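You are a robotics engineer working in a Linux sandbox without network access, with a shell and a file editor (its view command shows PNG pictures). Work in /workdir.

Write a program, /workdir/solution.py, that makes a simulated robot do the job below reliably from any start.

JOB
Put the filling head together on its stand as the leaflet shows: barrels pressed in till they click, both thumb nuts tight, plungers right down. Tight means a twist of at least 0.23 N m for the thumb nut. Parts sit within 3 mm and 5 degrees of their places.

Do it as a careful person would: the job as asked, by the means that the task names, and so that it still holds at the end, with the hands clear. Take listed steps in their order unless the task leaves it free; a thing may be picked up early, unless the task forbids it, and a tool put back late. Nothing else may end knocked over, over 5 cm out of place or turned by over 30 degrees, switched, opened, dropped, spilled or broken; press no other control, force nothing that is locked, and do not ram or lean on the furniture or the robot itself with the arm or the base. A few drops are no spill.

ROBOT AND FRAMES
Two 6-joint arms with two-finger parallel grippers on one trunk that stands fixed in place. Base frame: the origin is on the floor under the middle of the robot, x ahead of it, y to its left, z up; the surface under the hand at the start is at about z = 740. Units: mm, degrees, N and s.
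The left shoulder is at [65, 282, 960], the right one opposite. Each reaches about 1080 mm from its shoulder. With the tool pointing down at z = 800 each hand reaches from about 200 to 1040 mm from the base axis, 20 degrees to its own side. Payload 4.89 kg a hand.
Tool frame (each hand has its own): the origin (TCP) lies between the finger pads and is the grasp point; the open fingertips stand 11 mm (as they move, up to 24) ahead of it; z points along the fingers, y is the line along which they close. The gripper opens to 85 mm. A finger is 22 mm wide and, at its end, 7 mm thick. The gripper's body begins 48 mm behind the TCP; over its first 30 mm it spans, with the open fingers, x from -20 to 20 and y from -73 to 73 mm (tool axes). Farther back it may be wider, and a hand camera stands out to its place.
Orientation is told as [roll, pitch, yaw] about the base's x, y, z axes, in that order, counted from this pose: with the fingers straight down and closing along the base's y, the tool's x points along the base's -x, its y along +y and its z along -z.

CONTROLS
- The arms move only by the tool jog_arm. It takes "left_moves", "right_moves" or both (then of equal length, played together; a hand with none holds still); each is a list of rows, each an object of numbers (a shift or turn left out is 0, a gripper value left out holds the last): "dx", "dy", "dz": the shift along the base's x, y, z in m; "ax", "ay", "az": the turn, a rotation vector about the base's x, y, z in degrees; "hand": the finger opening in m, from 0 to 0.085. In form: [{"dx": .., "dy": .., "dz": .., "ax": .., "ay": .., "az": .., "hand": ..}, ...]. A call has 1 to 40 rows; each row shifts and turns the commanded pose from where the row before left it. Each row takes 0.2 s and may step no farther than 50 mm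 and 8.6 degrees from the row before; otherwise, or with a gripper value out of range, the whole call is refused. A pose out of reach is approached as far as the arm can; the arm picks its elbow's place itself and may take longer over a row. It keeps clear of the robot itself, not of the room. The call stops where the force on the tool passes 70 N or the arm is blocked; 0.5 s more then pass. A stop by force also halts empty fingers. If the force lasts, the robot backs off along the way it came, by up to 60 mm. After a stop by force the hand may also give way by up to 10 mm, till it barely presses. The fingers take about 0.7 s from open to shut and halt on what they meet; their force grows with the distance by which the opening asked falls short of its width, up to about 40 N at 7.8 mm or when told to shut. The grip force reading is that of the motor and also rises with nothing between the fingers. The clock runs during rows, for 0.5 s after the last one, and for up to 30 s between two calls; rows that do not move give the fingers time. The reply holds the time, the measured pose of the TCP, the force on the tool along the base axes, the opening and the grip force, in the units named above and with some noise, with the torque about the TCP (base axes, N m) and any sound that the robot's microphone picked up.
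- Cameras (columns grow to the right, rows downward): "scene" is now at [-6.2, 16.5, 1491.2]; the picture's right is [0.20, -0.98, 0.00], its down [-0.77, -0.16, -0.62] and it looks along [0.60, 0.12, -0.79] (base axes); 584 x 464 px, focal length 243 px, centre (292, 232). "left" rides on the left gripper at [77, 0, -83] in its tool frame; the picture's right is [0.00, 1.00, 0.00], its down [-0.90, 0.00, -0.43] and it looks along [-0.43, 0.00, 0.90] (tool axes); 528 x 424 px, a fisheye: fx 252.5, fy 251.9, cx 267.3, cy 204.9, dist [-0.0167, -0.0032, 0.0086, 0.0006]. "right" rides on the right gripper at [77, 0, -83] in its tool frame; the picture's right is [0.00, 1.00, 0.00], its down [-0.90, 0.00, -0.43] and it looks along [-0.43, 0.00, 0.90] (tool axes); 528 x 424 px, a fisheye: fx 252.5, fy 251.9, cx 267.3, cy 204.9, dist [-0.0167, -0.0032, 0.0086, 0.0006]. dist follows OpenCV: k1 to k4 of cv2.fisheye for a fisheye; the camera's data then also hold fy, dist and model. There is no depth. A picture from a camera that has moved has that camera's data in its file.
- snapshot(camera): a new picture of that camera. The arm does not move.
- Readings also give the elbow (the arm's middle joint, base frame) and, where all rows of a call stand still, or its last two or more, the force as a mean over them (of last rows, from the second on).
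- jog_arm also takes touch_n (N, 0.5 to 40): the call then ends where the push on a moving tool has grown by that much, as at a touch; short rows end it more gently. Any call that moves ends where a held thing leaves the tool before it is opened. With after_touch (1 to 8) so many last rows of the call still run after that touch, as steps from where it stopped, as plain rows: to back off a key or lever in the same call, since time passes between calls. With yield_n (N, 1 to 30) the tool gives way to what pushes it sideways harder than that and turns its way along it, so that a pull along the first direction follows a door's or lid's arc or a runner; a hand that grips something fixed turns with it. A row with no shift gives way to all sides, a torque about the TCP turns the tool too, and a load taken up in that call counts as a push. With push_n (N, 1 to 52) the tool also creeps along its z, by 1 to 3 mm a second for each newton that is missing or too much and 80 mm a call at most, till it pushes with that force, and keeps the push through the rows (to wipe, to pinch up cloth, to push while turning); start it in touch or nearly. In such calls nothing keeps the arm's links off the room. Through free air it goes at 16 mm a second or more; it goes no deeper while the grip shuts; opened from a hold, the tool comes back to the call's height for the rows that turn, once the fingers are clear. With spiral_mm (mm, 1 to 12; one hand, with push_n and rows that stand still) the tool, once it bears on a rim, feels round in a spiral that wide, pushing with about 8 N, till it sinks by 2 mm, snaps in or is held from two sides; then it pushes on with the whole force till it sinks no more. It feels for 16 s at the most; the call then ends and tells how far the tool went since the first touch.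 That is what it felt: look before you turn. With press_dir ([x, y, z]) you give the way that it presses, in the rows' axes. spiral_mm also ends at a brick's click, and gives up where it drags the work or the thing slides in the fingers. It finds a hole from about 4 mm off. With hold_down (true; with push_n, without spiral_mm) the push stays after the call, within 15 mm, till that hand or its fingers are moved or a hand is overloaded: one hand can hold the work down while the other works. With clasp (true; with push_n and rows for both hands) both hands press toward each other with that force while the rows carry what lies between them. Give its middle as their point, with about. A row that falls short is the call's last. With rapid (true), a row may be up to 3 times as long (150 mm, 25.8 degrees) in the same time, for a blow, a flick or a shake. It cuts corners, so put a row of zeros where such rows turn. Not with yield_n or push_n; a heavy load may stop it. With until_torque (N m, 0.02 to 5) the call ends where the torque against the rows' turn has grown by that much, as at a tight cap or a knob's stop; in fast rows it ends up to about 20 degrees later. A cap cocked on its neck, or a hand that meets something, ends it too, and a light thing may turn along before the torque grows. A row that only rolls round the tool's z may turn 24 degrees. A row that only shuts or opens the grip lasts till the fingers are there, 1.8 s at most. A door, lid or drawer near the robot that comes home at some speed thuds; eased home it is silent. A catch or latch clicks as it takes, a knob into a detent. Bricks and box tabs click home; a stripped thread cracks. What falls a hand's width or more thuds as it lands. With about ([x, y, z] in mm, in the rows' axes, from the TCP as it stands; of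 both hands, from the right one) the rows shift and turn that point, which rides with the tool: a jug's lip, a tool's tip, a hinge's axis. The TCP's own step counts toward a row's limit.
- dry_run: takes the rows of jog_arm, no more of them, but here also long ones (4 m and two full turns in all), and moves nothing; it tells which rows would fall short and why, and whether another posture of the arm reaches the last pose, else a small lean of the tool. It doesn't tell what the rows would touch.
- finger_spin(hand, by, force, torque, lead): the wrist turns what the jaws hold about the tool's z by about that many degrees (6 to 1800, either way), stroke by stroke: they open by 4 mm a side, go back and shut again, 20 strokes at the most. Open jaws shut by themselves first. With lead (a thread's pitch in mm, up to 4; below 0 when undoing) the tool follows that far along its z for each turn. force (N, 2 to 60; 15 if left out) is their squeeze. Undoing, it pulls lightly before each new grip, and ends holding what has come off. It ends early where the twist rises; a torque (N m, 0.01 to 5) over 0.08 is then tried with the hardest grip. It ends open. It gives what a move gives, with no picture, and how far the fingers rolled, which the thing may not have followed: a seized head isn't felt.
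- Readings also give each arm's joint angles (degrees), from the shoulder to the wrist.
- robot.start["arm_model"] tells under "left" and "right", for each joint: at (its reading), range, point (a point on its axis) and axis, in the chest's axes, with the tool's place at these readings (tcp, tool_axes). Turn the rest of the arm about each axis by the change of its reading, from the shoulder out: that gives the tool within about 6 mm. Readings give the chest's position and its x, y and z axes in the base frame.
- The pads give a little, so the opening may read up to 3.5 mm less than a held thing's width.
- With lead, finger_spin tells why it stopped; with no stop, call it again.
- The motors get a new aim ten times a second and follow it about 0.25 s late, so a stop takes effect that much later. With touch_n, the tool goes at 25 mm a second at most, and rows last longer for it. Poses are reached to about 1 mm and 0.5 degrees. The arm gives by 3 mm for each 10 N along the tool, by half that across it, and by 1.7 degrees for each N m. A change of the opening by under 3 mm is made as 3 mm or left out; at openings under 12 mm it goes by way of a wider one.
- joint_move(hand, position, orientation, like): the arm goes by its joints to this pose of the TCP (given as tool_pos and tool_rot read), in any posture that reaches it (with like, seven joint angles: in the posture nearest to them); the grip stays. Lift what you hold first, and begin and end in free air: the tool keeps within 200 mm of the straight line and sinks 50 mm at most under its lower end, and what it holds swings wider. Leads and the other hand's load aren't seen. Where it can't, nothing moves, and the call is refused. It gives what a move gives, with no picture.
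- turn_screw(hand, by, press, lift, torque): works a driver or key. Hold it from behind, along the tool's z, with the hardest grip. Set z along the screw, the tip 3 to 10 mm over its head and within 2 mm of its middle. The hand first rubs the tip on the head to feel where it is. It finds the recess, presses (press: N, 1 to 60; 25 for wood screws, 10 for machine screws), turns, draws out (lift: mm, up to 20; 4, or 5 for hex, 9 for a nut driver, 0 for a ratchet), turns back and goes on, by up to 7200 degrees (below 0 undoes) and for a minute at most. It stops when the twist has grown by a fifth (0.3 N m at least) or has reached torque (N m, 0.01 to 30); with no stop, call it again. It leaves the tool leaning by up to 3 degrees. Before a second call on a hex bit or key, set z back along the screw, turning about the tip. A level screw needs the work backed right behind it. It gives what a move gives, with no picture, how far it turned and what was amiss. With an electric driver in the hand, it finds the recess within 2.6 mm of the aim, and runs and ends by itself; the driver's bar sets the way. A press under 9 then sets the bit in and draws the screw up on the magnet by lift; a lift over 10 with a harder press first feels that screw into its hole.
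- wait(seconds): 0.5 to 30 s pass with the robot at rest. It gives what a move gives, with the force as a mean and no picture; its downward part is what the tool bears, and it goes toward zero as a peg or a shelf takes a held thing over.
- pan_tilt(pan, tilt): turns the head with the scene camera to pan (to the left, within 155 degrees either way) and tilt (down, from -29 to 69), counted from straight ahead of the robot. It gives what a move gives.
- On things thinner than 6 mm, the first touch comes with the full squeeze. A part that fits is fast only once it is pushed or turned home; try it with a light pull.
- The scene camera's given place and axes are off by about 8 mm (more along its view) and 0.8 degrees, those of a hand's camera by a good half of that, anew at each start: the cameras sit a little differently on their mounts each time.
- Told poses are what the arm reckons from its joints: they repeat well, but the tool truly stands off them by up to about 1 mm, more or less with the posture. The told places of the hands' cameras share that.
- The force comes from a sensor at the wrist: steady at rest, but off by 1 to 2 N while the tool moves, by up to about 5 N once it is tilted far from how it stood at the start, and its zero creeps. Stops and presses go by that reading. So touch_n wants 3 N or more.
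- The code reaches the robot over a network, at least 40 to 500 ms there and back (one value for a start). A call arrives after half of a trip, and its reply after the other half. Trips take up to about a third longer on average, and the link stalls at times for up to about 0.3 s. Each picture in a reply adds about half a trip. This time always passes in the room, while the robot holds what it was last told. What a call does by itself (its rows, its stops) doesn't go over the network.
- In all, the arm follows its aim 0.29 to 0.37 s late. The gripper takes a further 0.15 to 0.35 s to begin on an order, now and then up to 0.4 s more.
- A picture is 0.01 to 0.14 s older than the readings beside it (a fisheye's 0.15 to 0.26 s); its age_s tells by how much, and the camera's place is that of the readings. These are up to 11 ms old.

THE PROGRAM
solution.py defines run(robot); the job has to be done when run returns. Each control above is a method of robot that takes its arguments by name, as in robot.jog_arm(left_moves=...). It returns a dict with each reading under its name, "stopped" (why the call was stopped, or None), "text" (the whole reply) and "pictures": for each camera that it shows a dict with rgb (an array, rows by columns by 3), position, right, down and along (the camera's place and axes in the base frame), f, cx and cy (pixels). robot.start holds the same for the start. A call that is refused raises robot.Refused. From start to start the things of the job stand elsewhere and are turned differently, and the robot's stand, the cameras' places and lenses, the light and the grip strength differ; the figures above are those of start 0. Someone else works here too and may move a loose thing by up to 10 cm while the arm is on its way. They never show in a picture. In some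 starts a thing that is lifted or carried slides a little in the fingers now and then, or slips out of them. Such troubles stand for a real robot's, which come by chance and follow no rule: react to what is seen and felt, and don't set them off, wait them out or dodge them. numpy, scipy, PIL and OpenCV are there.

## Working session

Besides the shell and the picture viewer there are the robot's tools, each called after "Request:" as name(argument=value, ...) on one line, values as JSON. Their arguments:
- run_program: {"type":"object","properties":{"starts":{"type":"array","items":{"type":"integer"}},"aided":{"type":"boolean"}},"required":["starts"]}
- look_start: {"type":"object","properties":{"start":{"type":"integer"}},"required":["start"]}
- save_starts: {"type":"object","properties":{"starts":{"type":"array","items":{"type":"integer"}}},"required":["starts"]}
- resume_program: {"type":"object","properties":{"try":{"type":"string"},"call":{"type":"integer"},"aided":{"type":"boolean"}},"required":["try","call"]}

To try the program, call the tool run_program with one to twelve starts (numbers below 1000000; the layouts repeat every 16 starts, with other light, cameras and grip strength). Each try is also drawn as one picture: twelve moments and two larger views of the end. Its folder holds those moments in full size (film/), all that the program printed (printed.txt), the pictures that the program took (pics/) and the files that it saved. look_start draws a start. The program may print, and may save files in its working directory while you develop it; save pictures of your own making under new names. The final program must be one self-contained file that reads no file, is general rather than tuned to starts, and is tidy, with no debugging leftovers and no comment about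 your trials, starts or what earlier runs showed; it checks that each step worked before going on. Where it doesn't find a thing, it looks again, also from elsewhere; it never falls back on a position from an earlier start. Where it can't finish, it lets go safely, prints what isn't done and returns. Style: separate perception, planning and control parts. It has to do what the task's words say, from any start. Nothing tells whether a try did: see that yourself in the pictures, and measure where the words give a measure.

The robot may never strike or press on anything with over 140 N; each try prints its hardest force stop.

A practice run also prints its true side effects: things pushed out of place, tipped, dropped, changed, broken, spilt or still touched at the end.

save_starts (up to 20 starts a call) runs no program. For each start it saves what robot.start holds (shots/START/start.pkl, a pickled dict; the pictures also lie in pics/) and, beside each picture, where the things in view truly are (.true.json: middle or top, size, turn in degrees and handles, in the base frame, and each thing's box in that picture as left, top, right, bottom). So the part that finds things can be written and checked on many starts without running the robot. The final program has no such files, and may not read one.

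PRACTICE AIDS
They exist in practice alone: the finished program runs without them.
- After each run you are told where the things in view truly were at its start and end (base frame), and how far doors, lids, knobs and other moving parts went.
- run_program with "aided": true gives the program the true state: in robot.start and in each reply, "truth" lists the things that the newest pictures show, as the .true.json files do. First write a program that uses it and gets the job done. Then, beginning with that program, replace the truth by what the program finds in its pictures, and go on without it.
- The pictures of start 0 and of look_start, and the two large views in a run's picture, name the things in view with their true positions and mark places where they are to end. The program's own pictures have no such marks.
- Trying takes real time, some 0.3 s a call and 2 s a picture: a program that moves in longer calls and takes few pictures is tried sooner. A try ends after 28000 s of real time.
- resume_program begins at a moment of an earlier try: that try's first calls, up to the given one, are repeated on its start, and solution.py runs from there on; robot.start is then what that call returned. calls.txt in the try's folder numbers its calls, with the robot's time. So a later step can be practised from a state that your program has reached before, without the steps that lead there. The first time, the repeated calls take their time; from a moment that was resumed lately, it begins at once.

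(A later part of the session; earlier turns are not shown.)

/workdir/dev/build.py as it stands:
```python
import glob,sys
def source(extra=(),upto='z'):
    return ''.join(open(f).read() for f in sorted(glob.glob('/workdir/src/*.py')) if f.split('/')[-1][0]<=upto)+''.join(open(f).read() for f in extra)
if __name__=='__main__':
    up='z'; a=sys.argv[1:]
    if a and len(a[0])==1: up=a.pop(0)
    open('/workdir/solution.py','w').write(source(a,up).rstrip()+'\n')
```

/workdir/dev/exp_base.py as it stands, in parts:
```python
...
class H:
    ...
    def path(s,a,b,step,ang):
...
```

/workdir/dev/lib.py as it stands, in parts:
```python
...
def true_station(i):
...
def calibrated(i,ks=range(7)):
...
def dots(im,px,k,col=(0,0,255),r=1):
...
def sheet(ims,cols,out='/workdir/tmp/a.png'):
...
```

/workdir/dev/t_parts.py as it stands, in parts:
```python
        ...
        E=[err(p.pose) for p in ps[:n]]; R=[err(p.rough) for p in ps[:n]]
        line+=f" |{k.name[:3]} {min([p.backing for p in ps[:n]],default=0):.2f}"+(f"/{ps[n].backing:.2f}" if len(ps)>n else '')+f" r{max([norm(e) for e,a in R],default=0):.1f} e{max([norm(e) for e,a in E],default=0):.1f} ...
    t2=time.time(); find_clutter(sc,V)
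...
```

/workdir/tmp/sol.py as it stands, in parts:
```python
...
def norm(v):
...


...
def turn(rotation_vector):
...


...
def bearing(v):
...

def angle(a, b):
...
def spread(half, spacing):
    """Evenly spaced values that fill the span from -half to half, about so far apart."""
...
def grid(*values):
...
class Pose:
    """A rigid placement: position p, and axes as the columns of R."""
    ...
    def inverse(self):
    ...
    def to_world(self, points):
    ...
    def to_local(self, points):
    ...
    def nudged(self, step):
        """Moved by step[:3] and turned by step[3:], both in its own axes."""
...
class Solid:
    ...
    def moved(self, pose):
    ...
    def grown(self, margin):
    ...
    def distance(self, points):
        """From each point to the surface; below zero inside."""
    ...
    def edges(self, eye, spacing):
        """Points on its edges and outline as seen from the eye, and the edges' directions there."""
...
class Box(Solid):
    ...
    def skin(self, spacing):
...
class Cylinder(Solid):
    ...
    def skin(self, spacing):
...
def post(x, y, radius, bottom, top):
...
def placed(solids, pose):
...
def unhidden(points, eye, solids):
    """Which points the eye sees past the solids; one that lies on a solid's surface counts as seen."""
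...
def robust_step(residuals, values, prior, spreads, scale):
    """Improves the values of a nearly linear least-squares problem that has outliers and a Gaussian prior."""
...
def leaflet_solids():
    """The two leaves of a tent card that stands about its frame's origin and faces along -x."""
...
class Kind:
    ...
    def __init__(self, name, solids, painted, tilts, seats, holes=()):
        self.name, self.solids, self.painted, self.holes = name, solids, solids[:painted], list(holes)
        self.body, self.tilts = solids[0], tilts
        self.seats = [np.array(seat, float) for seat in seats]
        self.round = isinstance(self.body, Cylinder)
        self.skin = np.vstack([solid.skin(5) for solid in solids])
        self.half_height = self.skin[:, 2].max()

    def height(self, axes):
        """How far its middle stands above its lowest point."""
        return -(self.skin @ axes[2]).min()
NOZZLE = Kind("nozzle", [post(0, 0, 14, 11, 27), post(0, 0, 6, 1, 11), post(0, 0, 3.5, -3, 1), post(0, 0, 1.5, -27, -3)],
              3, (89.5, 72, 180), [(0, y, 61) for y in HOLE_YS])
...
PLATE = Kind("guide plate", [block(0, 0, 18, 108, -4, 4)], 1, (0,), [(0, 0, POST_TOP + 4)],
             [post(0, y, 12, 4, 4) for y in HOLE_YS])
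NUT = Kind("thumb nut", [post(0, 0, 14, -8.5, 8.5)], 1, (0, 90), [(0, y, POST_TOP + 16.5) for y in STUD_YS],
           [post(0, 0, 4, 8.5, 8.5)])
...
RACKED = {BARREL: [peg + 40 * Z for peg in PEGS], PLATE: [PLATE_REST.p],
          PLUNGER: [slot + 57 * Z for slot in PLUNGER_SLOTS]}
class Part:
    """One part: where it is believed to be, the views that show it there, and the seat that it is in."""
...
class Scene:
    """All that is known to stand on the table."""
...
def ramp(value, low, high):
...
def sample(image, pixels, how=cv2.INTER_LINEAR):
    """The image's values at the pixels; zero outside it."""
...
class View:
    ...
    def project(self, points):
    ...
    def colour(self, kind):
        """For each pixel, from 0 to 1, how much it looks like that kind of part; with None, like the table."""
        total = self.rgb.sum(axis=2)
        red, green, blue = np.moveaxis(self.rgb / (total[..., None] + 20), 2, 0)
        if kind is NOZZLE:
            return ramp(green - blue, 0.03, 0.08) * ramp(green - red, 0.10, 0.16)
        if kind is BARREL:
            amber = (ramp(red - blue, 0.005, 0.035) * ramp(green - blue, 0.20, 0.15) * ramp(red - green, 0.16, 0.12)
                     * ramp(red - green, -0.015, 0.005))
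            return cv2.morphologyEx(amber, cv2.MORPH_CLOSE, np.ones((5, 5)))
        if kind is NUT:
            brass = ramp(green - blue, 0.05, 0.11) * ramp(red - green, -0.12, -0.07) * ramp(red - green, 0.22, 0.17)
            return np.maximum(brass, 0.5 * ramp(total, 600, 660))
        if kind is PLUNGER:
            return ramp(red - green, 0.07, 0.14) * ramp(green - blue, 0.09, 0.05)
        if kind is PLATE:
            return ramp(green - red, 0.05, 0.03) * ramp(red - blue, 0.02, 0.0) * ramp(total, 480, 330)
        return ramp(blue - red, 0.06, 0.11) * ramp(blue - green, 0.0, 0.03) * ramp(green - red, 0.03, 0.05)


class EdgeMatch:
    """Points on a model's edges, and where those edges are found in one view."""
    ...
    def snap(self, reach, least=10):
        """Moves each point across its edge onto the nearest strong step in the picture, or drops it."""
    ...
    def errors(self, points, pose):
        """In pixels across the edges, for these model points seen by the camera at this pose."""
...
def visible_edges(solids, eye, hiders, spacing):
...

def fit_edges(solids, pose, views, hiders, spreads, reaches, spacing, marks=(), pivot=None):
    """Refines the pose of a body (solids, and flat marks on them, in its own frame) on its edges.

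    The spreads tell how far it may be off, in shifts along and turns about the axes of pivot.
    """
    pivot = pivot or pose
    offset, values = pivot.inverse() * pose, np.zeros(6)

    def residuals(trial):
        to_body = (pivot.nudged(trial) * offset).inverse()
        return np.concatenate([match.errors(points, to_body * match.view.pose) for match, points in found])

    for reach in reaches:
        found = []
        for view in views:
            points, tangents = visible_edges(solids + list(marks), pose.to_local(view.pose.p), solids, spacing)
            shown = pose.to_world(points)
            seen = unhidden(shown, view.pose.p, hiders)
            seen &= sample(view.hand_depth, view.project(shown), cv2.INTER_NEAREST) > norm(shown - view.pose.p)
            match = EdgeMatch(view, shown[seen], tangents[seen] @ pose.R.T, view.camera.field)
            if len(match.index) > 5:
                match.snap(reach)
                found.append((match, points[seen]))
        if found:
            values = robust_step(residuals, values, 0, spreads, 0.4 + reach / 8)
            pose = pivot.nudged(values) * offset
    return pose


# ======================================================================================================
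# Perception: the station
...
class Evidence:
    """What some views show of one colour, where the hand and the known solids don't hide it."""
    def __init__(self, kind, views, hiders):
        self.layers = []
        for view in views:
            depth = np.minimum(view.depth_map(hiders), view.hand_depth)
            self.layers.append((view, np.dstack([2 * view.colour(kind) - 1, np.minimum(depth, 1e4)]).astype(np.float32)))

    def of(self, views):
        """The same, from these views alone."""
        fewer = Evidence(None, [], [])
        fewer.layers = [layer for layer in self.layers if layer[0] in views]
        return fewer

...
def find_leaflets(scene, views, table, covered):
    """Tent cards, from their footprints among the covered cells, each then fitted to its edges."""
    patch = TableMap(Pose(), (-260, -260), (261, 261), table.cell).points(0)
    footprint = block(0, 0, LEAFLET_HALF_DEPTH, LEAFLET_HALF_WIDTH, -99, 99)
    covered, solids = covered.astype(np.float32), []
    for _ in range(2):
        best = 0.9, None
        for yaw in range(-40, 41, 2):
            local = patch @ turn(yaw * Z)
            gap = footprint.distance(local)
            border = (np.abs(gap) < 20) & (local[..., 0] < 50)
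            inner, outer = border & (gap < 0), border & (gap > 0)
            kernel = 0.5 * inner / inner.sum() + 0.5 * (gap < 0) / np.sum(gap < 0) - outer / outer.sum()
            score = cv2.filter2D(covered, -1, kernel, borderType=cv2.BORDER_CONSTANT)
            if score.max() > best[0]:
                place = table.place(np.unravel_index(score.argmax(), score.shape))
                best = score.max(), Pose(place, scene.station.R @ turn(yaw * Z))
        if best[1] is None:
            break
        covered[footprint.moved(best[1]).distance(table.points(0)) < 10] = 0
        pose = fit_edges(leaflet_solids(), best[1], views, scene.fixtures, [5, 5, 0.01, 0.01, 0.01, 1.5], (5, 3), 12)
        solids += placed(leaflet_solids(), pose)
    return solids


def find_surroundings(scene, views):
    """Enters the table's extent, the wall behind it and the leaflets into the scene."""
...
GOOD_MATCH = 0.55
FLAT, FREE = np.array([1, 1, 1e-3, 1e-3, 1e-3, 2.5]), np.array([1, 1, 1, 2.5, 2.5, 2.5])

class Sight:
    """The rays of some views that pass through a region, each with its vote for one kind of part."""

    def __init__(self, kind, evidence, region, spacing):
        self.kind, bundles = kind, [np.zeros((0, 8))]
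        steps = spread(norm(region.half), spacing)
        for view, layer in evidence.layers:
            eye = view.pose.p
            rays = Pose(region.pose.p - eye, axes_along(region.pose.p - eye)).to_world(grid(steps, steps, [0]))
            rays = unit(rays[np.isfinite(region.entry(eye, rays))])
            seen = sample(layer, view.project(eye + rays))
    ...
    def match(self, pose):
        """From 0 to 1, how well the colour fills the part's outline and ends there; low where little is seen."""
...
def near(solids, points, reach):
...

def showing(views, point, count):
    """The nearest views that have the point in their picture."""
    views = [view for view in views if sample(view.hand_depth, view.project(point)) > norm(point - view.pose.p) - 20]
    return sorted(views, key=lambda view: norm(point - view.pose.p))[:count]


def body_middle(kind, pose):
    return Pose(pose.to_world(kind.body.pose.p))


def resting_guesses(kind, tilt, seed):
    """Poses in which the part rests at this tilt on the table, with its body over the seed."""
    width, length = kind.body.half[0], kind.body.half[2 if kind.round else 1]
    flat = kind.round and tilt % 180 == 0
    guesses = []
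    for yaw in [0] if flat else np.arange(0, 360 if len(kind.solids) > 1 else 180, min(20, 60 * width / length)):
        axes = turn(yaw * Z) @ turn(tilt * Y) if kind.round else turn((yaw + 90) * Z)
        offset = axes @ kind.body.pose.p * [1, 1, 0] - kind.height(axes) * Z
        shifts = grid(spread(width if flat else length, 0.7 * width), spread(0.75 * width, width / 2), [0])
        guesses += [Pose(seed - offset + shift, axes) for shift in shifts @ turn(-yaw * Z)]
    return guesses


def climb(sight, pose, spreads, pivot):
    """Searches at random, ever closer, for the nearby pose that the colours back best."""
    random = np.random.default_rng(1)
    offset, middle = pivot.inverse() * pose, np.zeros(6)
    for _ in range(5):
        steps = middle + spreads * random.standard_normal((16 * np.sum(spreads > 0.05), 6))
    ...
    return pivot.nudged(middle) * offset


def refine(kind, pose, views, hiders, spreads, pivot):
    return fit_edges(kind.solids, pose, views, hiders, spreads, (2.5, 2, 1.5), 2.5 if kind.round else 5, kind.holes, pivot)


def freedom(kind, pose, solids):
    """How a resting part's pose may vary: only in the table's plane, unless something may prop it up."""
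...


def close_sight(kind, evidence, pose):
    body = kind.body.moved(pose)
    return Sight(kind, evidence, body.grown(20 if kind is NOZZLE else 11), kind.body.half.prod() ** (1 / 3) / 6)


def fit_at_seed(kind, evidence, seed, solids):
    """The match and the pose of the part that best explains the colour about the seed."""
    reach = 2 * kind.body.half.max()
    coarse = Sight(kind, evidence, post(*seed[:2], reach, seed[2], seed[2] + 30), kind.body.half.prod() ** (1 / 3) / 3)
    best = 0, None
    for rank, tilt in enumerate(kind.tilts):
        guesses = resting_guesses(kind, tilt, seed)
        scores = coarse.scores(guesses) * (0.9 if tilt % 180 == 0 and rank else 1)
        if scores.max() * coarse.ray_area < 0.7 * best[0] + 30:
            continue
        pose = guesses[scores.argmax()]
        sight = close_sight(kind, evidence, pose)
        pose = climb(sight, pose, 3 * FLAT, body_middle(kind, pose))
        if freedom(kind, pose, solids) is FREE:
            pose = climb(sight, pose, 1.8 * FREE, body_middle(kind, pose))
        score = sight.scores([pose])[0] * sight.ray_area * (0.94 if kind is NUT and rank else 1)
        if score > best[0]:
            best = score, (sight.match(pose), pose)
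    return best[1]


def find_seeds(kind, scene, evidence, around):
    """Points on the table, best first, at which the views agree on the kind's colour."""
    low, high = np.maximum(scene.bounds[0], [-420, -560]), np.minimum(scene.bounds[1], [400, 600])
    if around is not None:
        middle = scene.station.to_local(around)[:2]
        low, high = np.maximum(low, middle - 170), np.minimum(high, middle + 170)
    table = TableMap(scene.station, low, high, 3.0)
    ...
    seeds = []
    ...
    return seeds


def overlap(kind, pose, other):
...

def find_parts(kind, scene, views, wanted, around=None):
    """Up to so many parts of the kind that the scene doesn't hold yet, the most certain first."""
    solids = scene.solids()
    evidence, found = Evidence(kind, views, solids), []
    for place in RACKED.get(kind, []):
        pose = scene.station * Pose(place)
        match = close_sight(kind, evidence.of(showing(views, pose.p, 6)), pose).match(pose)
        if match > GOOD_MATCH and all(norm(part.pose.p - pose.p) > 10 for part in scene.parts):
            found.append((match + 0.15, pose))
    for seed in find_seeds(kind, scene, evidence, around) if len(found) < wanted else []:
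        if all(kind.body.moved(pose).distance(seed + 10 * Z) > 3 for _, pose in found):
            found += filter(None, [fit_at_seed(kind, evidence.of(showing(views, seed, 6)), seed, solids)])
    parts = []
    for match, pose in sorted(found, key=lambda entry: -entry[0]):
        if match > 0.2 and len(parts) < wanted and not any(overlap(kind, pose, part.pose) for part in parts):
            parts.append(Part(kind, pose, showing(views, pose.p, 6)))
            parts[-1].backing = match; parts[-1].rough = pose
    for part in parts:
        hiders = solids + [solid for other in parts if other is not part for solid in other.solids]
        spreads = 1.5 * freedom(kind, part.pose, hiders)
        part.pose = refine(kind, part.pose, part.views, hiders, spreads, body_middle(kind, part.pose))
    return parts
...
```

View /workdir/tmp/a.png

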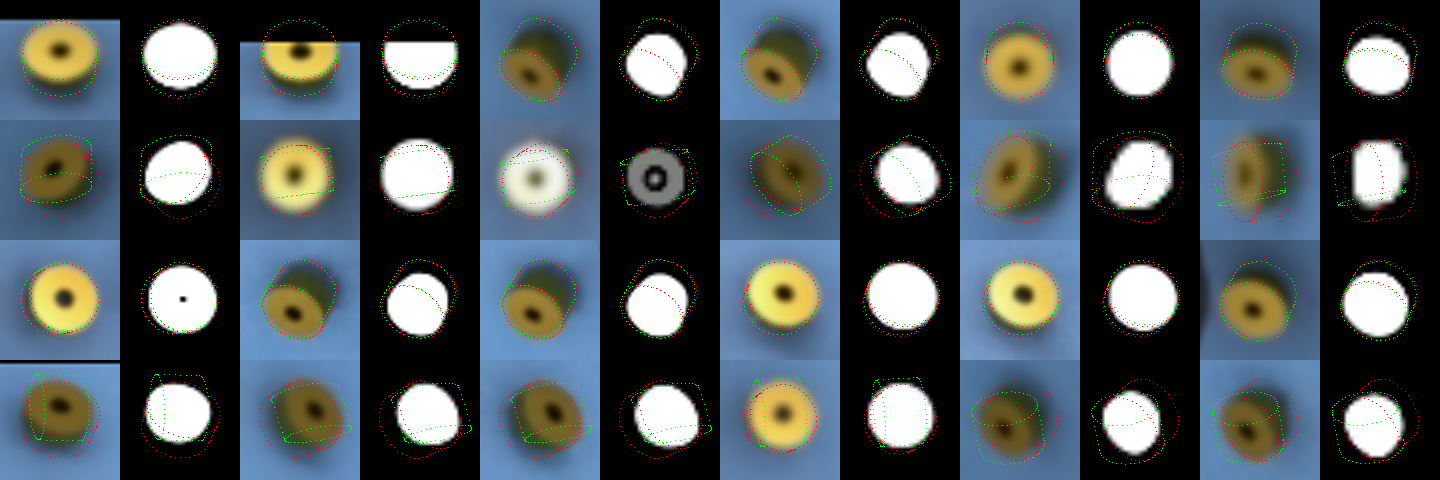

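```bash
cd /workdir && export OMP_NUM_THREADS=1 && cat > dev/ed.py <<'E'
def sub(f,a,b,n=1):
    f=f if '/' in f else __import__('glob').glob(f'/workdir/src/{f}_*.py')[0]
    s=open(f).read(); assert a in s,(f,a); open(f,'w').write(s.replace(a,b,n))
def between(f,a,b,new):
    f=f if '/' in f else __import__('glob').glob(f'/workdir/src/{f}_*.py')[0]
    s=open(f).read(); i=s.index(a); j=s.index(b,i+1) if b else len(s); open(f,'w').write(s[:i]+new+s[j:])
E
cat > dev/par.sh <<'E'
#!/bin/bash
# par.sh script [args]: runs it on layouts 0-7 and 8-15 in parallel
export OMP_NUM_THREADS=1; cd /workdir
python3 "$@" 0 1 2 3 4 5 6 7 > tmp/o1.txt 2>&1 & sleep 2; python3 "$@" 8 9 10 11 12 13 14 15 > tmp/o2.txt 2>&1; wait; cat tmp/o1.txt tmp/o2.txt
E
chmod +x dev/par.sh; PYTHONPATH=dev python3 - <<'E'
from ed import *
sub('c','''            return np.maximum(brass, 0.5 * ramp(total, 600, 660))
''','''            glare, shade = ramp(total, 560, 620), ramp(blue - green, 0.06, 0.03) * ramp(total, 300, 240)
            return np.maximum(brass, 0.6 * np.maximum(glare, shade))
''')
between('e','def fit_at_seed','def find_seeds','''def fit_at_seed(kind, evidence, seed, solids):
    """The match and the pose of the part that best explains the colour about the seed."""
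    reach = 2 * kind.body.half.max()
    coarse = Sight(kind, evidence, post(*seed[:2], reach, seed[2], seed[2] + 30), kind.body.half.prod() ** (1 / 3) / 3)
    best = 0, None
    for tilt in kind.tilts:
        guesses = resting_guesses(kind, tilt, seed)
        scores = coarse.scores(guesses)
        if scores.max() * coarse.ray_area < 0.5 * best[0] + 30:
            continue
        pose = guesses[scores.argmax()]
        sight = close_sight(kind, evidence, pose)
        pose = climb(sight, pose, 3 * FLAT, body_middle(kind, pose))
        if kind is NOZZLE:
            middle = body_middle(kind, pose)
            guesses = [middle.nudged([*(-1.5 * turn(yaw * Z) @ pose.axis * [1, 1, 0]), 0, 0, yaw]) * middle.inverse() * pose
                       for yaw in range(0, 360, 15)]
            pose = climb(sight, guesses[sight.scores(guesses).argmax()], 2 * FLAT, middle)
        if freedom(kind, pose, solids) is FREE:
            pose = climb(sight, pose, 1.8 * FREE, body_middle(kind, pose))
        score = sight.scores([pose])[0] * sight.ray_area * (0.85 if kind is NUT and tilt else 1)
        if score > best[0]:
            best = score, (sight.match(pose), pose)
    return best[1]


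''')
E
dev/par.sh dev/t_parts.py "range(7)"
```

```text
0: |gui 0.80 r0.0 e0.4 a1 |plu 0.97 r0.1 e0.6 a1 |noz 0.70 r19.6 e19.4 a91 |bar 0.70 r2.8 e0.8 a1 |thu 0.75 r0.7 e0.7 a0 t 16
1: |gui 0.83 r0.0 e0.3 a1 |plu 0.89 r0.0 e0.7 a0 |noz 0.76 r24.6 e24.8 a91 |bar 0.73 r2.4 e1.5 a1 |thu 0.73 r0.8 e0.8 a0 t 19
2: |gui 0.86 r0.3 e0.8 a1 |plu 0.95 r0.6 e1.4 a1 |noz 0.76 r0.8 e0.7 a1 |bar 0.73 r2.1 e0.8 a1 |thu 0.67 r1.2 e1.2 a0 t 16
3: |gui 0.85 r0.0 e0.3 a1 |plu 0.93 r0.0 e1.9 a1 |noz 0.66 r29.5 e28.8 a29 |bar 0.73 r2.9 e2.7 a3 |thu 0.73 r1.9 e1.3 a0 t 21
4: |gui 0.90 r0.0 e0.5 a1 |plu 0.92 r0.0 e1.0 a1 |noz 0.75 r4.5 e4.4 a17 |bar 0.75 r3.4 e0.8 a1 |thu 0.70 r1.0 e0.6 a0 t 15
5: |gui 0.85 r0.1 e0.4 a1 |plu 0.91 r0.3 e0.6 a0 |noz 0.74 r1.8 e0.6 a1 |bar 0.73 r4.2 e1.7 a0 |thu 0.72 r1.8 e1.1 a0 t 16
6: |gui 0.85 r0.1 e0.3 a1 |plu 0.96 r0.2 e0.5 a0 |noz 0.78 r3.3 e1.0 a1 |bar 0.77 r1.7 e0.6 a0 |thu 0.73 r0.8 e0.5 a0 t 17
7: |gui 0.90 r0.0 e0.3 a3 |plu 0.93 r0.1 e0.6 a0 |noz 0.77 r2.0 e0.7 a0 |bar 0.73 r1.2 e1.0 a0 |thu 0.65 r0.9 e0.8 a0 t 17
8: |gui 0.85 r0.2 e0.4 a2 |plu 0.95 r0.5 e1.0 a1 |noz 0.77 r1.3 e1.0 a1 |bar 0.75 r3.7 e1.4 a1 |thu 0.77 r2.1 e1.0 a0 t 16
9: |gui 0.87 r0.0 e1.0 a4 |plu 0.91 r0.0 e1.1 a1 |noz 0.76 r1.3 e1.3 a1 |bar 0.71 r4.4 e1.2 a4 |thu 0.73 r1.9 e1.3 a0 t 18
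10: |gui 0.89 r0.0 e0.5 a1 |plu 0.93 r0.0 e0.4 a0 |noz 0.80 r1.3 e0.8 a2 |bar 0.71 r2.7 e0.6 a0 |thu 0.73 r0.6 e0.5 a0 t 17
11: |gui 0.85 r0.1 e0.6 a1 |plu 0.96 r0.2 e0.4 a0 |noz 0.73 r19.9 e19.9 a91 |bar 0.74 r2.4 e1.0 a0 |thu 0.63 r1.4 e0.8 a0 t 16
12: |gui 0.87 r0.1 e0.8 a2 |plu 0.94 r0.2 e0.5 a0 |noz 0.74 r1.7 e0.9 a1 |bar 0.75 r2.1 e1.7 a0 |thu 0.69 r1.1 e0.5 a0 t 16
13: |gui 0.82 r0.1 e0.5 a2 |plu 0.95 r0.2 e0.8 a1 |noz 0.72 r6.0 e6.0 a18 |bar 0.65 r6.1 e3.2 a5 |thu 0.74 r1.1 e1.0 a0 t 16
14: |gui 0.79 r0.0 e0.4 a1 |plu 0.95 r0.0 e0.9 a0 |noz 0.77 r1.1 e0.9 a1 |bar 0.74 r1.9 e0.7 a1 |thu 0.77 r2.1 e0.8 a0 t 16
15: |gui 0.82 r0.0 e0.3 a1 |plu 0.91 r0.0 e0.4 a0 |noz 0.78 r1.7 e0.9 a0 |bar 0.72 r3.0 e0.4 a0 |thu 0.71 r1.2 e0.8 a0 t 18
```

```bash
cd /workdir && export OMP_NUM_THREADS=1 && cat >> dev/lib.py <<'E'
NAME={'nozzle':'filling nozzle','barrel':'dosing barrel','guide plate':'guide plate','thumb nut':'thumb nut','plunger':'dosing plunger'}
def crop(v,k,poses,size=130,mask=True,extra=12):
    c=poses[0].p; px=v.project(c); r=252*(k.half_height+extra if k is not PLATE else 125)/norm(c-v.pose.p); h=size/2
    M=np.float32([[h/r,0,h-px[0]*h/r],[0,h/r,h-px[1]*h/r]])
    out=[cv2.warpAffine(np.clip(v.rgb[:,:,::-1],0,255).astype(np.uint8),M,(size,size),flags=cv2.INTER_CUBIC)]
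    if mask: out.append(cv2.warpAffine(np.dstack([v.colour(k)*200]*3).astype(np.uint8),M,(size,size)))
    for im in out:
        for q,col in zip(poses,((0,0,255),(0,255,255),(255,0,255))):
            S=placed(k.solids,q); P=v.project(visible_edges(S,v.pose.p,S,2)[0]); dots(im,P@M[:,:2].T+M[:,2]-.5,1,col,0)
    return out
E
cat > dev/v_bad.py <<'E'
from lib import *
k=getattr(sol,sys.argv[1]); ims=[]
for i in map(int,sys.argv[2:]):
    s,cams,V0,V,T,st=calibrated(i); V=V0+V
    sc=Scene(st); find_surroundings(sc,V)
    for p in find_parts(k,sc,V,len(k.seats)):
        tt=min([t for t in T if t['name']==NAME[k.name]],key=lambda t:norm(p.pose.p-t['centre'])); e=p.pose.p-st.p+true_station(i).p-tt['centre']
        if norm(e)>2.5:
            print(i,e,round(angle(p.pose.axis,Z)),tt['tilt'])
            for v in (p.views*6)[:6]: ims+=crop(v,k,[p.pose])
sheet(ims,12)
E
python3 dev/v_bad.py NOZZLE 0 1 3 4 11 13
```

```text
0 [ -1.38 -14.28  13.  ] 180 89
1 [19.49  8.27 12.99] 180 89
3 [  5.69 -15.46  21.16] 174 72
3 [ 7.51 26.5   8.52] 101 72
4 [-1.16  0.09 -4.29] 72 89
11 [ -4.47 -14.33  12.99] 180 89
13 [ 3.06 -0.15 -4.29] 72 89
13 [-0.82  4.1  -4.29] 72 90
```

View /workdir/tmp/a.png

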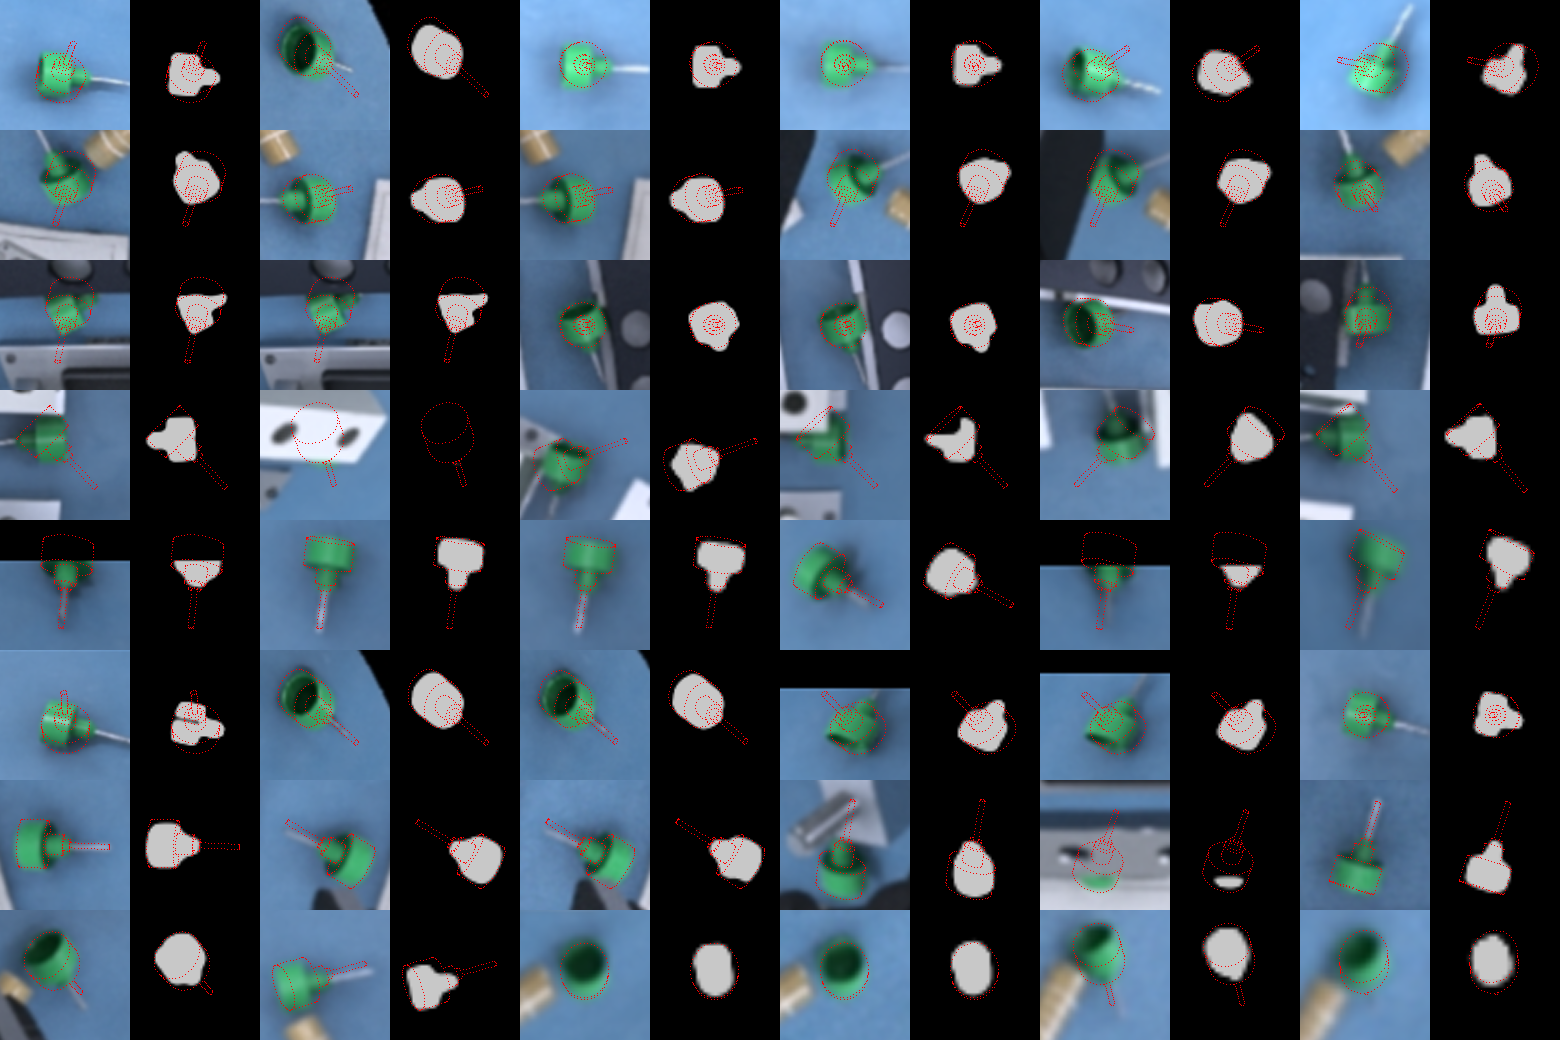

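```bash
cd /workdir && export OMP_NUM_THREADS=1 && PYTHONPATH=dev python3 - <<'E'
from ed import *
sub('c','ramp(green - blue, 0.03, 0.08) * ramp(green - red, 0.10, 0.16)','ramp(green - blue, -0.04, 0.02) * ramp(green - red, 0.09, 0.15)')
between('c','def fit_edges',None,'''def fit_edges(solids, pose, views, hiders, spreads, reaches, spacing, marks=(), pivot=None):
    """Refines the pose of a body (solids, and flat marks on them, in its own frame) on its edges.

    The spreads tell how far it may be off, in shifts along and turns about the axes of pivot.
    Returns the pose and the share of the expected edges that are found in their places.
    """
    pivot = pivot or pose
    offset, values, share = pivot.inverse() * pose, np.zeros(6), 0.0

    def residuals(trial):
        to_body = (pivot.nudged(trial) * offset).inverse()
        return np.concatenate([match.errors(points, to_body * match.view.pose) for match, points in found])

    for reach in reaches:
        found, expected = [], 10
        for view in views:
            points, tangents = visible_edges(solids + list(marks), pose.to_local(view.pose.p), solids, spacing)
            shown = pose.to_world(points)
            seen = unhidden(shown, view.pose.p, hiders)
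            seen &= sample(view.hand_depth, view.project(shown), cv2.INTER_NEAREST) > norm(shown - view.pose.p)
            match = EdgeMatch(view, shown[seen], tangents[seen] @ pose.R.T, view.camera.field)
            if len(match.index) > 5:
                expected += len(match.index)
                match.snap(reach)
                found.append((match, points[seen]))
        if found:
            values = robust_step(residuals, values, 0, spreads, 0.4 + reach / 8)
            pose, share = pivot.nudged(values) * offset, np.exp(-(residuals(values) / 0.8) ** 2).sum() / expected
    return pose, share
''')
sub('d','pose = fit_edges(leaflet_solids(), best[1], views, scene.fixtures, [5, 5, 0.01, 0.01, 0.01, 1.5], (5, 3), 12)','pose, _ = fit_edges(leaflet_solids(), best[1], views, scene.fixtures, [5, 5, 0.01, 0.01, 0.01, 1.5], (5, 3), 12)')
between('e','def showing','def body_middle','''def showing(views, point, count):
    """So many views that have the point in their picture: near ones, from sides that differ."""
    views = [view for view in views if sample(view.hand_depth, view.project(point)) > norm(point - view.pose.p) - 20]
    chosen = []
    while views and len(chosen) < count:
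        def drawback(view):
            apart = min([angle(view.pose.p - point, other.pose.p - point) for other in chosen] + [20])
            return norm(point - view.pose.p) * (2 - apart / 20)
        chosen.append(min(views, key=drawback))
        views.remove(chosen[-1])
    return chosen


''')
between('e','def refine','def freedom','''def refine(kind, pose, views, solids, spreads, pivot):
    hiders = near(solids, pose.p, 150)
    return fit_edges(kind.solids, pose, views, hiders, spreads, (3, 2, 1.5), 2.5 if kind.round else 5, kind.holes, pivot)


''')
between('e','def fit_at_seed','def find_seeds','''def fit_at_seed(kind, evidence, seed, solids):
    """The part that best explains the colour about the seed, if any does."""
    reach = 2 * kind.body.half.max()
    coarse = Sight(kind, evidence, post(*seed[:2], reach, seed[2], seed[2] + 30), kind.body.half.prod() ** (1 / 3) / 3)
    fits, most = [], 0
    for tilt in kind.tilts:
        guesses = resting_guesses(kind, tilt, seed)
        scores = coarse.scores(guesses) * coarse.ray_area
        if scores.max() < 0.5 * most + 30:
            continue
        pose, most = guesses[scores.argmax()], max(most, scores.max())
        sight = close_sight(kind, evidence, pose)
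        pose = climb(sight, pose, 3 * FLAT, body_middle(kind, pose))
        if kind is NOZZLE:
            middle = body_middle(kind, pose)
            guesses = [middle.nudged([0, 0, 0, 0, 0, yaw]) * middle.inverse() * pose for yaw in range(0, 360, 15)]
            pose = climb(sight, guesses[sight.scores(guesses).argmax()], 2 * FLAT, middle)
        spreads = freedom(kind, pose, solids)
        if spreads is FREE:
            pose = climb(sight, pose, 1.8 * FREE, body_middle(kind, pose))
        rough=pose
        pose, share = refine(kind, pose, evidence.views, solids, 2 * spreads, body_middle(kind, pose))
        fits.append(Fit(sight.match(pose), share, pose,rough))
    if DEBUG: print('   ',[(round(f.match,2),round(f.share,2),round(angle(f.pose.axis,Z))) for f in fits])
    return max(fits, key=merit, default=None)


''')
between('e','def find_parts',None,'''def find_parts(kind, scene, views, wanted, around=None):
    """Up to so many parts of the kind that the scene doesn't hold yet, the most certain first."""
    solids = scene.solids()
    evidence, fits = Evidence(kind, views, solids), []
    for place in RACKED.get(kind, []):
        pose = scene.station * Pose(place)
        local = evidence.of(showing(views, pose.p, 6))
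        match = close_sight(kind, local, pose).match(pose)
        if match > GOOD_MATCH and all(norm(part.pose.p - pose.p) > 10 for part in scene.parts):
            pose, share = refine(kind, pose, local.views, solids, [1.5, 1.5, 0.2, 0.3, 0.3, 1.5], pose)
            fits.append(Fit(match + 0.15, share, pose,pose))
    for seed in find_seeds(kind, scene, evidence, around) if len(fits) < wanted else []:
        if all(kind.body.moved(fit.pose).distance(seed + 10 * Z) > 3 for fit in fits):
            fits += filter(None, [fit_at_seed(kind, evidence.of(showing(views, seed, 6)), seed, solids)])
    parts = []
    for fit in sorted(fits, key=merit, reverse=True):
        if fit.match > 0.2 and len(parts) < wanted and not any(overlap(kind, fit.pose, part.pose) for part in parts):
            parts.append(Part(kind, fit.pose, showing(views, fit.pose.p, 6)))
            parts[-1].backing = fit.match; parts[-1].rough = fit.rough;  parts[-1].share = fit.share
    return parts
''')
sub('e','''

class Sight:''','''DEBUG=False
Fit = namedtuple("Fit", "match share pose rough")


def merit(fit):
    return fit.match + fit.share


class Sight:''')
sub('d','''        self.layers = []
''','''        self.views, self.layers = views, []
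''')
sub('d','''        fewer.layers = [layer''','''        fewer.views, fewer.layers = views, [layer''')
sub('dev/t_parts.py',''':.2f}"+(f"/''',''':.2f},{min([p.share for p in ps[:n]],default=0):.2f}"+(f"/''')
E
dev/par.sh dev/t_parts.py "range(7)" | cut -c1-20,62-
```

```text
0: |gui 0.83,0.68 r0oz 0.75,0.38 r19.4 e19.8 a91 |bar 0.70,0.56 r2.9 e0.7 a4 |thu 0.75,0.61 r0.7 e0.6 a0 t 19
1: |gui 0.83,0.65 r0oz 0.84,0.62/0.54 r0.8 e0.5 a1 |bar 0.70,0.53 r3.4 e1.4 a1 |thu 0.74,0.67 r0.7 e0.8 a0 t 24
2: |gui 0.89,0.63 r0oz 0.83,0.30 r4.6 e4.6 a17 |bar 0.70,0.57 r2.0 e0.9 a1 |thu 0.66,0.65 r1.2 e1.2 a0 t 17
3: |gui 0.91,0.61 r0oz 0.73,0.30 r28.0 e27.3 a8 |bar 0.68,0.57 r3.2 e1.0 a1 |thu 0.72,0.56 r2.5 e1.7 a0 t 24
4: |gui 0.95,0.65 r0oz 0.79,0.56 r1.1 e1.0 a1 |bar 0.71,0.44 r3.6 e0.7 a0 |thu 0.71,0.63 r0.8 e0.6 a0 t 18
5: |gui 0.93,0.67 r0oz 0.80,0.59 r1.0 e0.6 a1 |bar 0.66,0.57 r5.4 e1.7 a0 |thu 0.71,0.63 r1.8 e1.0 a0 t 24
6: |gui 0.90,0.68 r0oz 0.83,0.37/0.58 r34.0 e34.7 a18 |bar 0.74,0.57 r1.5 e0.9 a0 |thu 0.72,0.69 r0.8 e0.6 a0 t 28
7: |gui 0.92,0.65 r0oz 0.85,0.62 r0.8 e0.6 a0 |bar 0.71,0.54 r1.6 e0.8 a1 |thu 0.64,0.66 r0.7 e0.8 a0 t 17
8: |gui 0.90,0.58 r0oz 0.85,0.46/0.49 r1.2 e1.0 a1 |bar 0.74,0.56 r3.0 e2.1 a2 |thu 0.76,0.60 r1.7 e1.0 a0 t 22
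9: |gui 0.88,0.63 r0oz 0.82,0.55/0.43 r1.0 e1.0 a1 |bar 0.69,0.56 r4.8 e1.8 a3 |thu 0.70,0.56 r1.2 e1.1 a0 t 25
10: |gui 0.93,0.67 rnoz 0.86,0.61 r1.0 e1.0 a2 |bar 0.68,0.57 r2.6 e0.5 a0 |thu 0.73,0.69 r0.6 e0.5 a0 t 20
11: |gui 0.89,0.67 rnoz 0.77,0.27 r28.0 e27.3 a18 |bar 0.72,0.61 r2.5 e1.1 a1 |thu 0.68,0.68 r1.4 e0.8 a0 t 18
12: |gui 0.89,0.63 rnoz 0.82,0.52 r1.2 e1.0 a1 |bar 0.73,0.53 r2.4 e1.6 a0 |thu 0.71,0.58 r1.1 e0.6 a0 t 21
13: |gui 0.89,0.65 rnoz 0.83,0.58 r1.7 e1.2 a1 |bar 0.65,0.54 r3.3 e1.0 a2 |thu 0.73,0.61 r1.0 e0.9 a0 t 26
14: |gui 0.86,0.62 rnoz 0.84,0.59 r1.1 e0.9 a0 |bar 0.74,0.60 r1.9 e0.8 a1 |thu 0.76,0.64 r1.8 e0.8 a0 t 22
15: |gui 0.88,0.66 rnoz 0.83,0.61 r1.4 e0.9 a1 |bar 0.71,0.62 r3.0 e0.7 a0 |thu 0.70,0.62 r1.2 e0.8 a0 t 18
```

```bash
cd /workdir && export OMP_NUM_THREADS=1 && cat > tmp/x.py <<'E'
import sys; sys.path.insert(0,'dev')
from lib import *
ims=[]; sol.DEBUG=True
oc=sol.climb
def cl(sight,pose,sp,pv):
    q=oc(sight,pose,sp,pv); print('      climb',round(angle(pose.axis,Z)),round(bearing(pose.axis)),'->',round(bearing(q.axis)),(pv.p).round(),body_middle(NOZZLE,q).p.round(),sight.scores([pose,q]).round()); return q
sol.climb=cl
for i in (0,):
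    s,cams,V0,V,T,st=calibrated(i); V=V0+V
    sc=Scene(st); find_surroundings(sc,V)
    for p in find_parts(NOZZLE,sc,V,3): print(p.pose.p)
    print([t['centre'] for t in T if t['name']=='filling nozzle'])
E
python3 tmp/x.py
```

```text
      climb 90 80 -> 80 [481. 250. 753.] [481. 247. 753.] [728. 854.]
      climb 89 80 -> 81 [481. 247. 753.] [481. 247. 753.] [854. 854.]
      climb 72 80 -> 80 [481. 250. 755.] [482. 247. 755.] [676. 781.]
      climb 72 80 -> 80 [482. 247. 755.] [482. 247. 755.] [781. 779.]
      climb 180 0 -> 152 [480. 246. 748.] [481. 247. 748.] [607. 631.]
      climb 180 152 -> 167 [481. 247. 748.] [481. 247. 748.] [631. 633.]
    [(np.float64(0.86), np.float64(0.68), 89), (np.float64(0.81), np.float64(0.39), 72), (np.float64(0.7), np.float64(0.29), 180)]
      climb 90 120 -> 128 [424. 313. 753.] [425. 312. 753.] [743. 757.]
      climb 89 128 -> 127 [425. 312. 753.] [425. 312. 753.] [757. 762.]
      climb 72 140 -> 126 [423. 312. 755.] [425. 312. 755.] [722. 747.]
      climb 72 126 -> 126 [425. 312. 755.] [425. 312. 755.] [747. 745.]
      climb 180 0 -> 150 [426. 316. 748.] [425. 313. 748.] [650. 759.]
      climb 180 150 -> 15 [425. 313. 748.] [425. 313. 748.] [759. 758.]
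    [(np.float64(0.77), np.float64(0.34), 89), (np.float64(0.76), np.float64(0.37), 72), (np.float64(0.75), np.float64(0.38), 180)]
      climb 90 100 -> 104 [711. 370. 753.] [711. 368. 753.] [836. 912.]
      climb 89 104 -> 105 [711. 368. 753.] [711. 368. 753.] [912. 913.]
      climb 72 -120 -> -123 [710. 363. 755.] [710. 364. 755.] [765. 791.]
      climb 72 -123 -> -126 [710. 364. 755.] [710. 364. 755.] [791. 792.]
      climb 180 0 -> 145 [712. 366. 748.] [713. 368. 748.] [649. 670.]
      climb 180 -140 -> -107 [713. 368. 748.] [713. 367. 748.] [671. 675.]
    [(np.float64(0.83), np.float64(0.71), 89), (np.float64(0.75), np.float64(0.42), 72), (np.float64(0.69), np.float64(0.34), 180)]
    []
[715.81 348.64 753.26]
[477.83 228.05 753.26]
[425.8  312.09 766.57]
[[426.0, 327.0, 754.0], [477.0, 228.0, 754.0], [715.0, 349.0, 754.0]]
```

```bash
cd /workdir && export OMP_NUM_THREADS=1 && PYTHONPATH=dev python3 - <<'E'
from ed import *
sub('b','''        self.half_height = self.skin[:, 2].max()
''','''        self.half_height = self.skin[:, 2].max()
        self.blob = np.average([solid.pose.p for solid in self.painted], axis=0,
                               weights=[solid.half[0] * solid.half[2] for solid in self.painted])
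''')
sub('e','''    return Pose(pose.to_world(kind.body.pose.p))''','''    return Pose(pose.to_world(kind.blob))''')
sub('e','offset = axes @ kind.body.pose.p * [1, 1, 0]','offset = axes @ kind.blob * [1, 1, 0]')
sub('e',"print('   ',[(round(f.match,2),round(f.share,2),round(angle(f.pose.axis,Z))) for f in fits])","print('   ',seed.round(),[(round(float(f.match),2),round(float(f.share),2),round(angle(f.pose.axis,Z))) for f in fits])")
sub('dev/t_parts.py','''f"/{ps[n].backing:.2f}"''','''f"/{ps[n].backing:.2f},{ps[n].share:.2f}"''')
E
dev/par.sh dev/t_parts.py "range(7)" | sed 's/|gui.*|noz//'
```

```text
0:  0.83,0.68 r0.6 e0.6 a1 |bar 0.70,0.56 r2.9 e0.7 a4 |thu 0.75,0.61 r0.7 e0.6 a0 t 17
1:  0.84,0.62/0.57,0.19 r1.7 e0.5 a1 |bar 0.70,0.53 r3.4 e1.4 a1 |thu 0.74,0.67 r0.7 e0.8 a0 t 21
2:  0.78,0.33 r29.7 e31.0 a17 |bar 0.70,0.57 r2.0 e0.9 a1 |thu 0.66,0.65 r1.2 e1.2 a0 t 17
3:  0.81,0.56 r1.0 e1.0 a2 |bar 0.68,0.57 r3.2 e1.0 a1 |thu 0.72,0.56 r2.5 e1.7 a0 t 20
4:  0.75,0.33 r32.6 e31.1 a17 |bar 0.71,0.44 r3.6 e0.7 a0 |thu 0.71,0.63 r0.8 e0.6 a0 t 17
5:  0.80,0.60 r1.0 e0.6 a1 |bar 0.66,0.57 r5.4 e1.7 a0 |thu 0.71,0.63 r1.8 e1.0 a0 t 17
6:  0.83,0.57/0.58,0.24 r0.8 e0.8 a1 |bar 0.74,0.57 r1.5 e0.9 a0 |thu 0.72,0.69 r0.8 e0.6 a0 t 21
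7:  0.85,0.62 r1.1 e0.6 a1 |bar 0.71,0.54 r1.6 e0.8 a1 |thu 0.64,0.66 r0.7 e0.8 a0 t 18
8:  0.85,0.47/0.49,0.20 r1.3 e1.0 a1 |bar 0.74,0.56 r3.0 e2.1 a2 |thu 0.76,0.60 r1.7 e1.0 a0 t 18
9:  0.80,0.30/0.56,0.20 r4.5 e4.4 a17 |bar 0.69,0.56 r4.8 e1.8 a3 |thu 0.70,0.56 r1.2 e1.1 a0 t 24
10:  0.84,0.36 r4.5 e4.3 a17 |bar 0.68,0.57 r2.6 e0.5 a0 |thu 0.73,0.69 r0.6 e0.5 a0 t 19
11:  0.83,0.43 r4.4 e4.6 a17 |bar 0.72,0.61 r2.5 e1.1 a1 |thu 0.68,0.68 r1.4 e0.8 a0 t 16
12:  0.82,0.52 r1.4 e1.1 a1 |bar 0.73,0.53 r2.4 e1.6 a0 |thu 0.71,0.58 r1.1 e0.6 a0 t 17
13:  0.83,0.58 r2.2 e1.0 a1 |bar 0.65,0.54 r3.3 e1.0 a2 |thu 0.73,0.61 r1.0 e0.9 a0 t 19
14:  0.77,0.23 r30.3 e30.8 a17 |bar 0.74,0.60 r1.9 e0.8 a1 |thu 0.76,0.64 r1.8 e0.8 a0 t 20
15:  0.83,0.61 r1.0 e0.9 a0 |bar 0.71,0.62 r3.0 e0.7 a0 |thu 0.70,0.62 r1.2 e0.8 a0 t 17
```

```bash
cd /workdir && export OMP_NUM_THREADS=1 && PYTHONPATH=dev python3 - <<'E'
from ed import *
between('e','def resting_guesses','def climb','''def resting_guesses(kind, tilt, seed, reach, step):
    """Poses in which the part rests at this tilt on the table, with its colour's middle near the seed.

    Reach (along the part and across it) and step say how far from it and how densely.
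    """
    guesses, span = [], 360 if len(kind.solids) > 1 else 180
    for yaw in [0] if kind.round and tilt % 180 == 0 else np.arange(0, span, min(20, 40 * step / kind.length)):
        axes = turn(yaw * Z) @ turn(tilt * Y) if kind.round else turn((yaw + 90) * Z)
        offset = axes @ kind.blob * [1, 1, 0] - kind.height(axes) * Z
        shifts = grid(spread(reach[0], step), spread(reach[1], step), [0]) @ turn(-yaw * Z)
        guesses += [Pose(seed - offset + shift, axes) for shift in shifts]
    return guesses


''')
sub('b','''        self.half_height = self.skin[:, 2].max()
''','''        self.half_height = self.skin[:, 2].max()
        self.width, self.length = self.body.half[0], self.body.half.max()
''')
between('e','def close_sight','def find_seeds','''def close_sight(kind, evidence, pose):
    return Sight(kind, evidence, kind.body.moved(pose).grown(20 if kind is NOZZLE else 11), kind.grain)


def fit_at_seed(kind, evidence, seed, solids):
    """The part that best explains the colour about the seed, if any does."""
    coarse = Sight(kind, evidence, post(*seed[:2], 2 * kind.length, seed[2], seed[2] + 30), 2 * kind.grain)
    fits, most = [], 0
    for tilt in kind.tilts:
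        long = kind.length > 20 and not (kind.round and tilt == 0)
        guesses = resting_guesses(kind, tilt, seed, (kind.length if long else 9, 9), 3 * kind.grain)
        scores = coarse.scores(guesses) * coarse.ray_area
        if scores.max() < 0.6 * most + 30:
            continue
        pose, most = guesses[scores.argmax()], max(most, scores.max())
        sight = close_sight(kind, evidence, pose)
        if not long:
            middle = np.mean([guesses[i].to_world(kind.blob) for i in np.argsort(-scores)[:len(scores) // 9]], axis=0)
            guesses = resting_guesses(kind, tilt, np.r_[middle[:2], seed[2]], (3.6, 3.6), 2.4)
            pose = guesses[sight.scores(guesses).argmax()]
        pose = climb(sight, pose, (3 if long else 2) * FLAT, body_middle(kind, pose))
        spreads = freedom(kind, pose, solids)
        if spreads is FREE:
            pose = climb(sight, pose, 1.8 * FREE, body_middle(kind, pose))
        rough=pose
        pose, share = refine(kind, pose, evidence.views, solids, 2 * spreads, body_middle(kind, pose))
        fits.append(Fit(sight.match(pose), share, pose,rough))
    if DEBUG: print('   ',seed.round(),[(round(float(f.match),2),round(float(f.share),2),round(angle(f.pose.axis,Z)),round(bearing(f.pose.axis))) for f in fits])
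    return max(fits, key=merit, default=None)


''')
sub('e','min(20, 40 * step / kind.length)','min(20, 400 / kind.length + 2)')
sub('b','''        self.blob =''','''        self.grain = self.body.half.prod() ** (1 / 3) / 6
        self.blob =''')
E
dev/par.sh dev/t_parts.py "range(7)" | sed 's/|gui.*|noz//'
```

```text
0:  0.83,0.68 r0.8 e0.6 a1 |bar 0.69,0.55 r2.1 e0.7 a2 |thu 0.75,0.61 r0.6 e0.5 a0 t 15
1:  0.84,0.63/0.53,0.14 r1.8 e0.5 a1 |bar 0.70,0.50 r4.9 e3.7 a1 |thu 0.74,0.67 r0.7 e0.8 a0 t 18
2:  0.86,0.58 r1.0 e0.6 a1 |bar 0.70,0.57 r1.8 e0.9 a1 |thu 0.66,0.66 r1.2 e1.3 a0 t 16
3:  0.81,0.56 r0.5 e1.2 a2 |bar 0.67,0.57 r2.0 e1.0 a1 |thu 0.72,0.56 r2.4 e1.7 a0 t 19
4:  0.80,0.57 r0.7 e0.9 a0 |bar 0.71,0.44 r2.9 e0.6 a0 |thu 0.71,0.64 r1.0 e0.6 a0 t 13
5:  0.80,0.58 r1.1 e0.7 a1 |bar 0.66,0.57 r5.2 e1.6 a0 |thu 0.71,0.64 r1.8 e1.0 a0 t 13
6:  0.84,0.58/0.58,0.23 r0.9 e0.8 a1 |bar 0.74,0.57 r1.9 e0.6 a0 |thu 0.72,0.70 r0.9 e0.6 a0 t 17
7:  0.85,0.63 r0.7 e0.6 a0 |bar 0.71,0.54 r1.1 e0.8 a1 |thu 0.64,0.66 r0.7 e0.8 a0 t 14
8:  0.85,0.46/0.48,0.18 r1.4 e1.0 a1 |bar 0.74,0.57 r2.7 e2.2 a2 |thu 0.76,0.60 r1.7 e1.0 a0 t 16
9:  0.82,0.55/0.56,0.24 r0.9 e1.0 a1 |bar 0.69,0.57 r4.9 e1.7 a4 |thu 0.70,0.55 r1.2 e1.2 a0 t 20
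10:  0.85,0.61 r0.7 e1.1 a2 |bar 0.68,0.57 r3.2 e0.5 a0 |thu 0.73,0.69 r0.6 e0.5 a0 t 19
11:  0.84,0.60 r1.0 e1.0 a1 |bar 0.72,0.60 r2.7 e1.1 a1 |thu 0.68,0.68 r1.3 e0.8 a0 t 15
12:  0.82,0.53 r1.3 e1.0 a1 |bar 0.74,0.53 r2.6 e1.6 a0 |thu 0.71,0.58 r1.0 e0.6 a0 t 14
13:  0.83,0.58 r2.0 e1.2 a1 |bar 0.65,0.56 r2.8 e1.1 a2 |thu 0.73,0.62 r1.1 e0.9 a0 t 15
14:  0.84,0.59 r1.0 e0.9 a1 |bar 0.74,0.61 r2.0 e0.8 a1 |thu 0.76,0.64 r1.8 e0.8 a0 t 16
15:  0.82,0.62 r1.2 e0.9 a0 |bar 0.71,0.61 r2.2 e0.7 a0 |thu 0.70,0.61 r1.2 e0.8 a0 t 14
```

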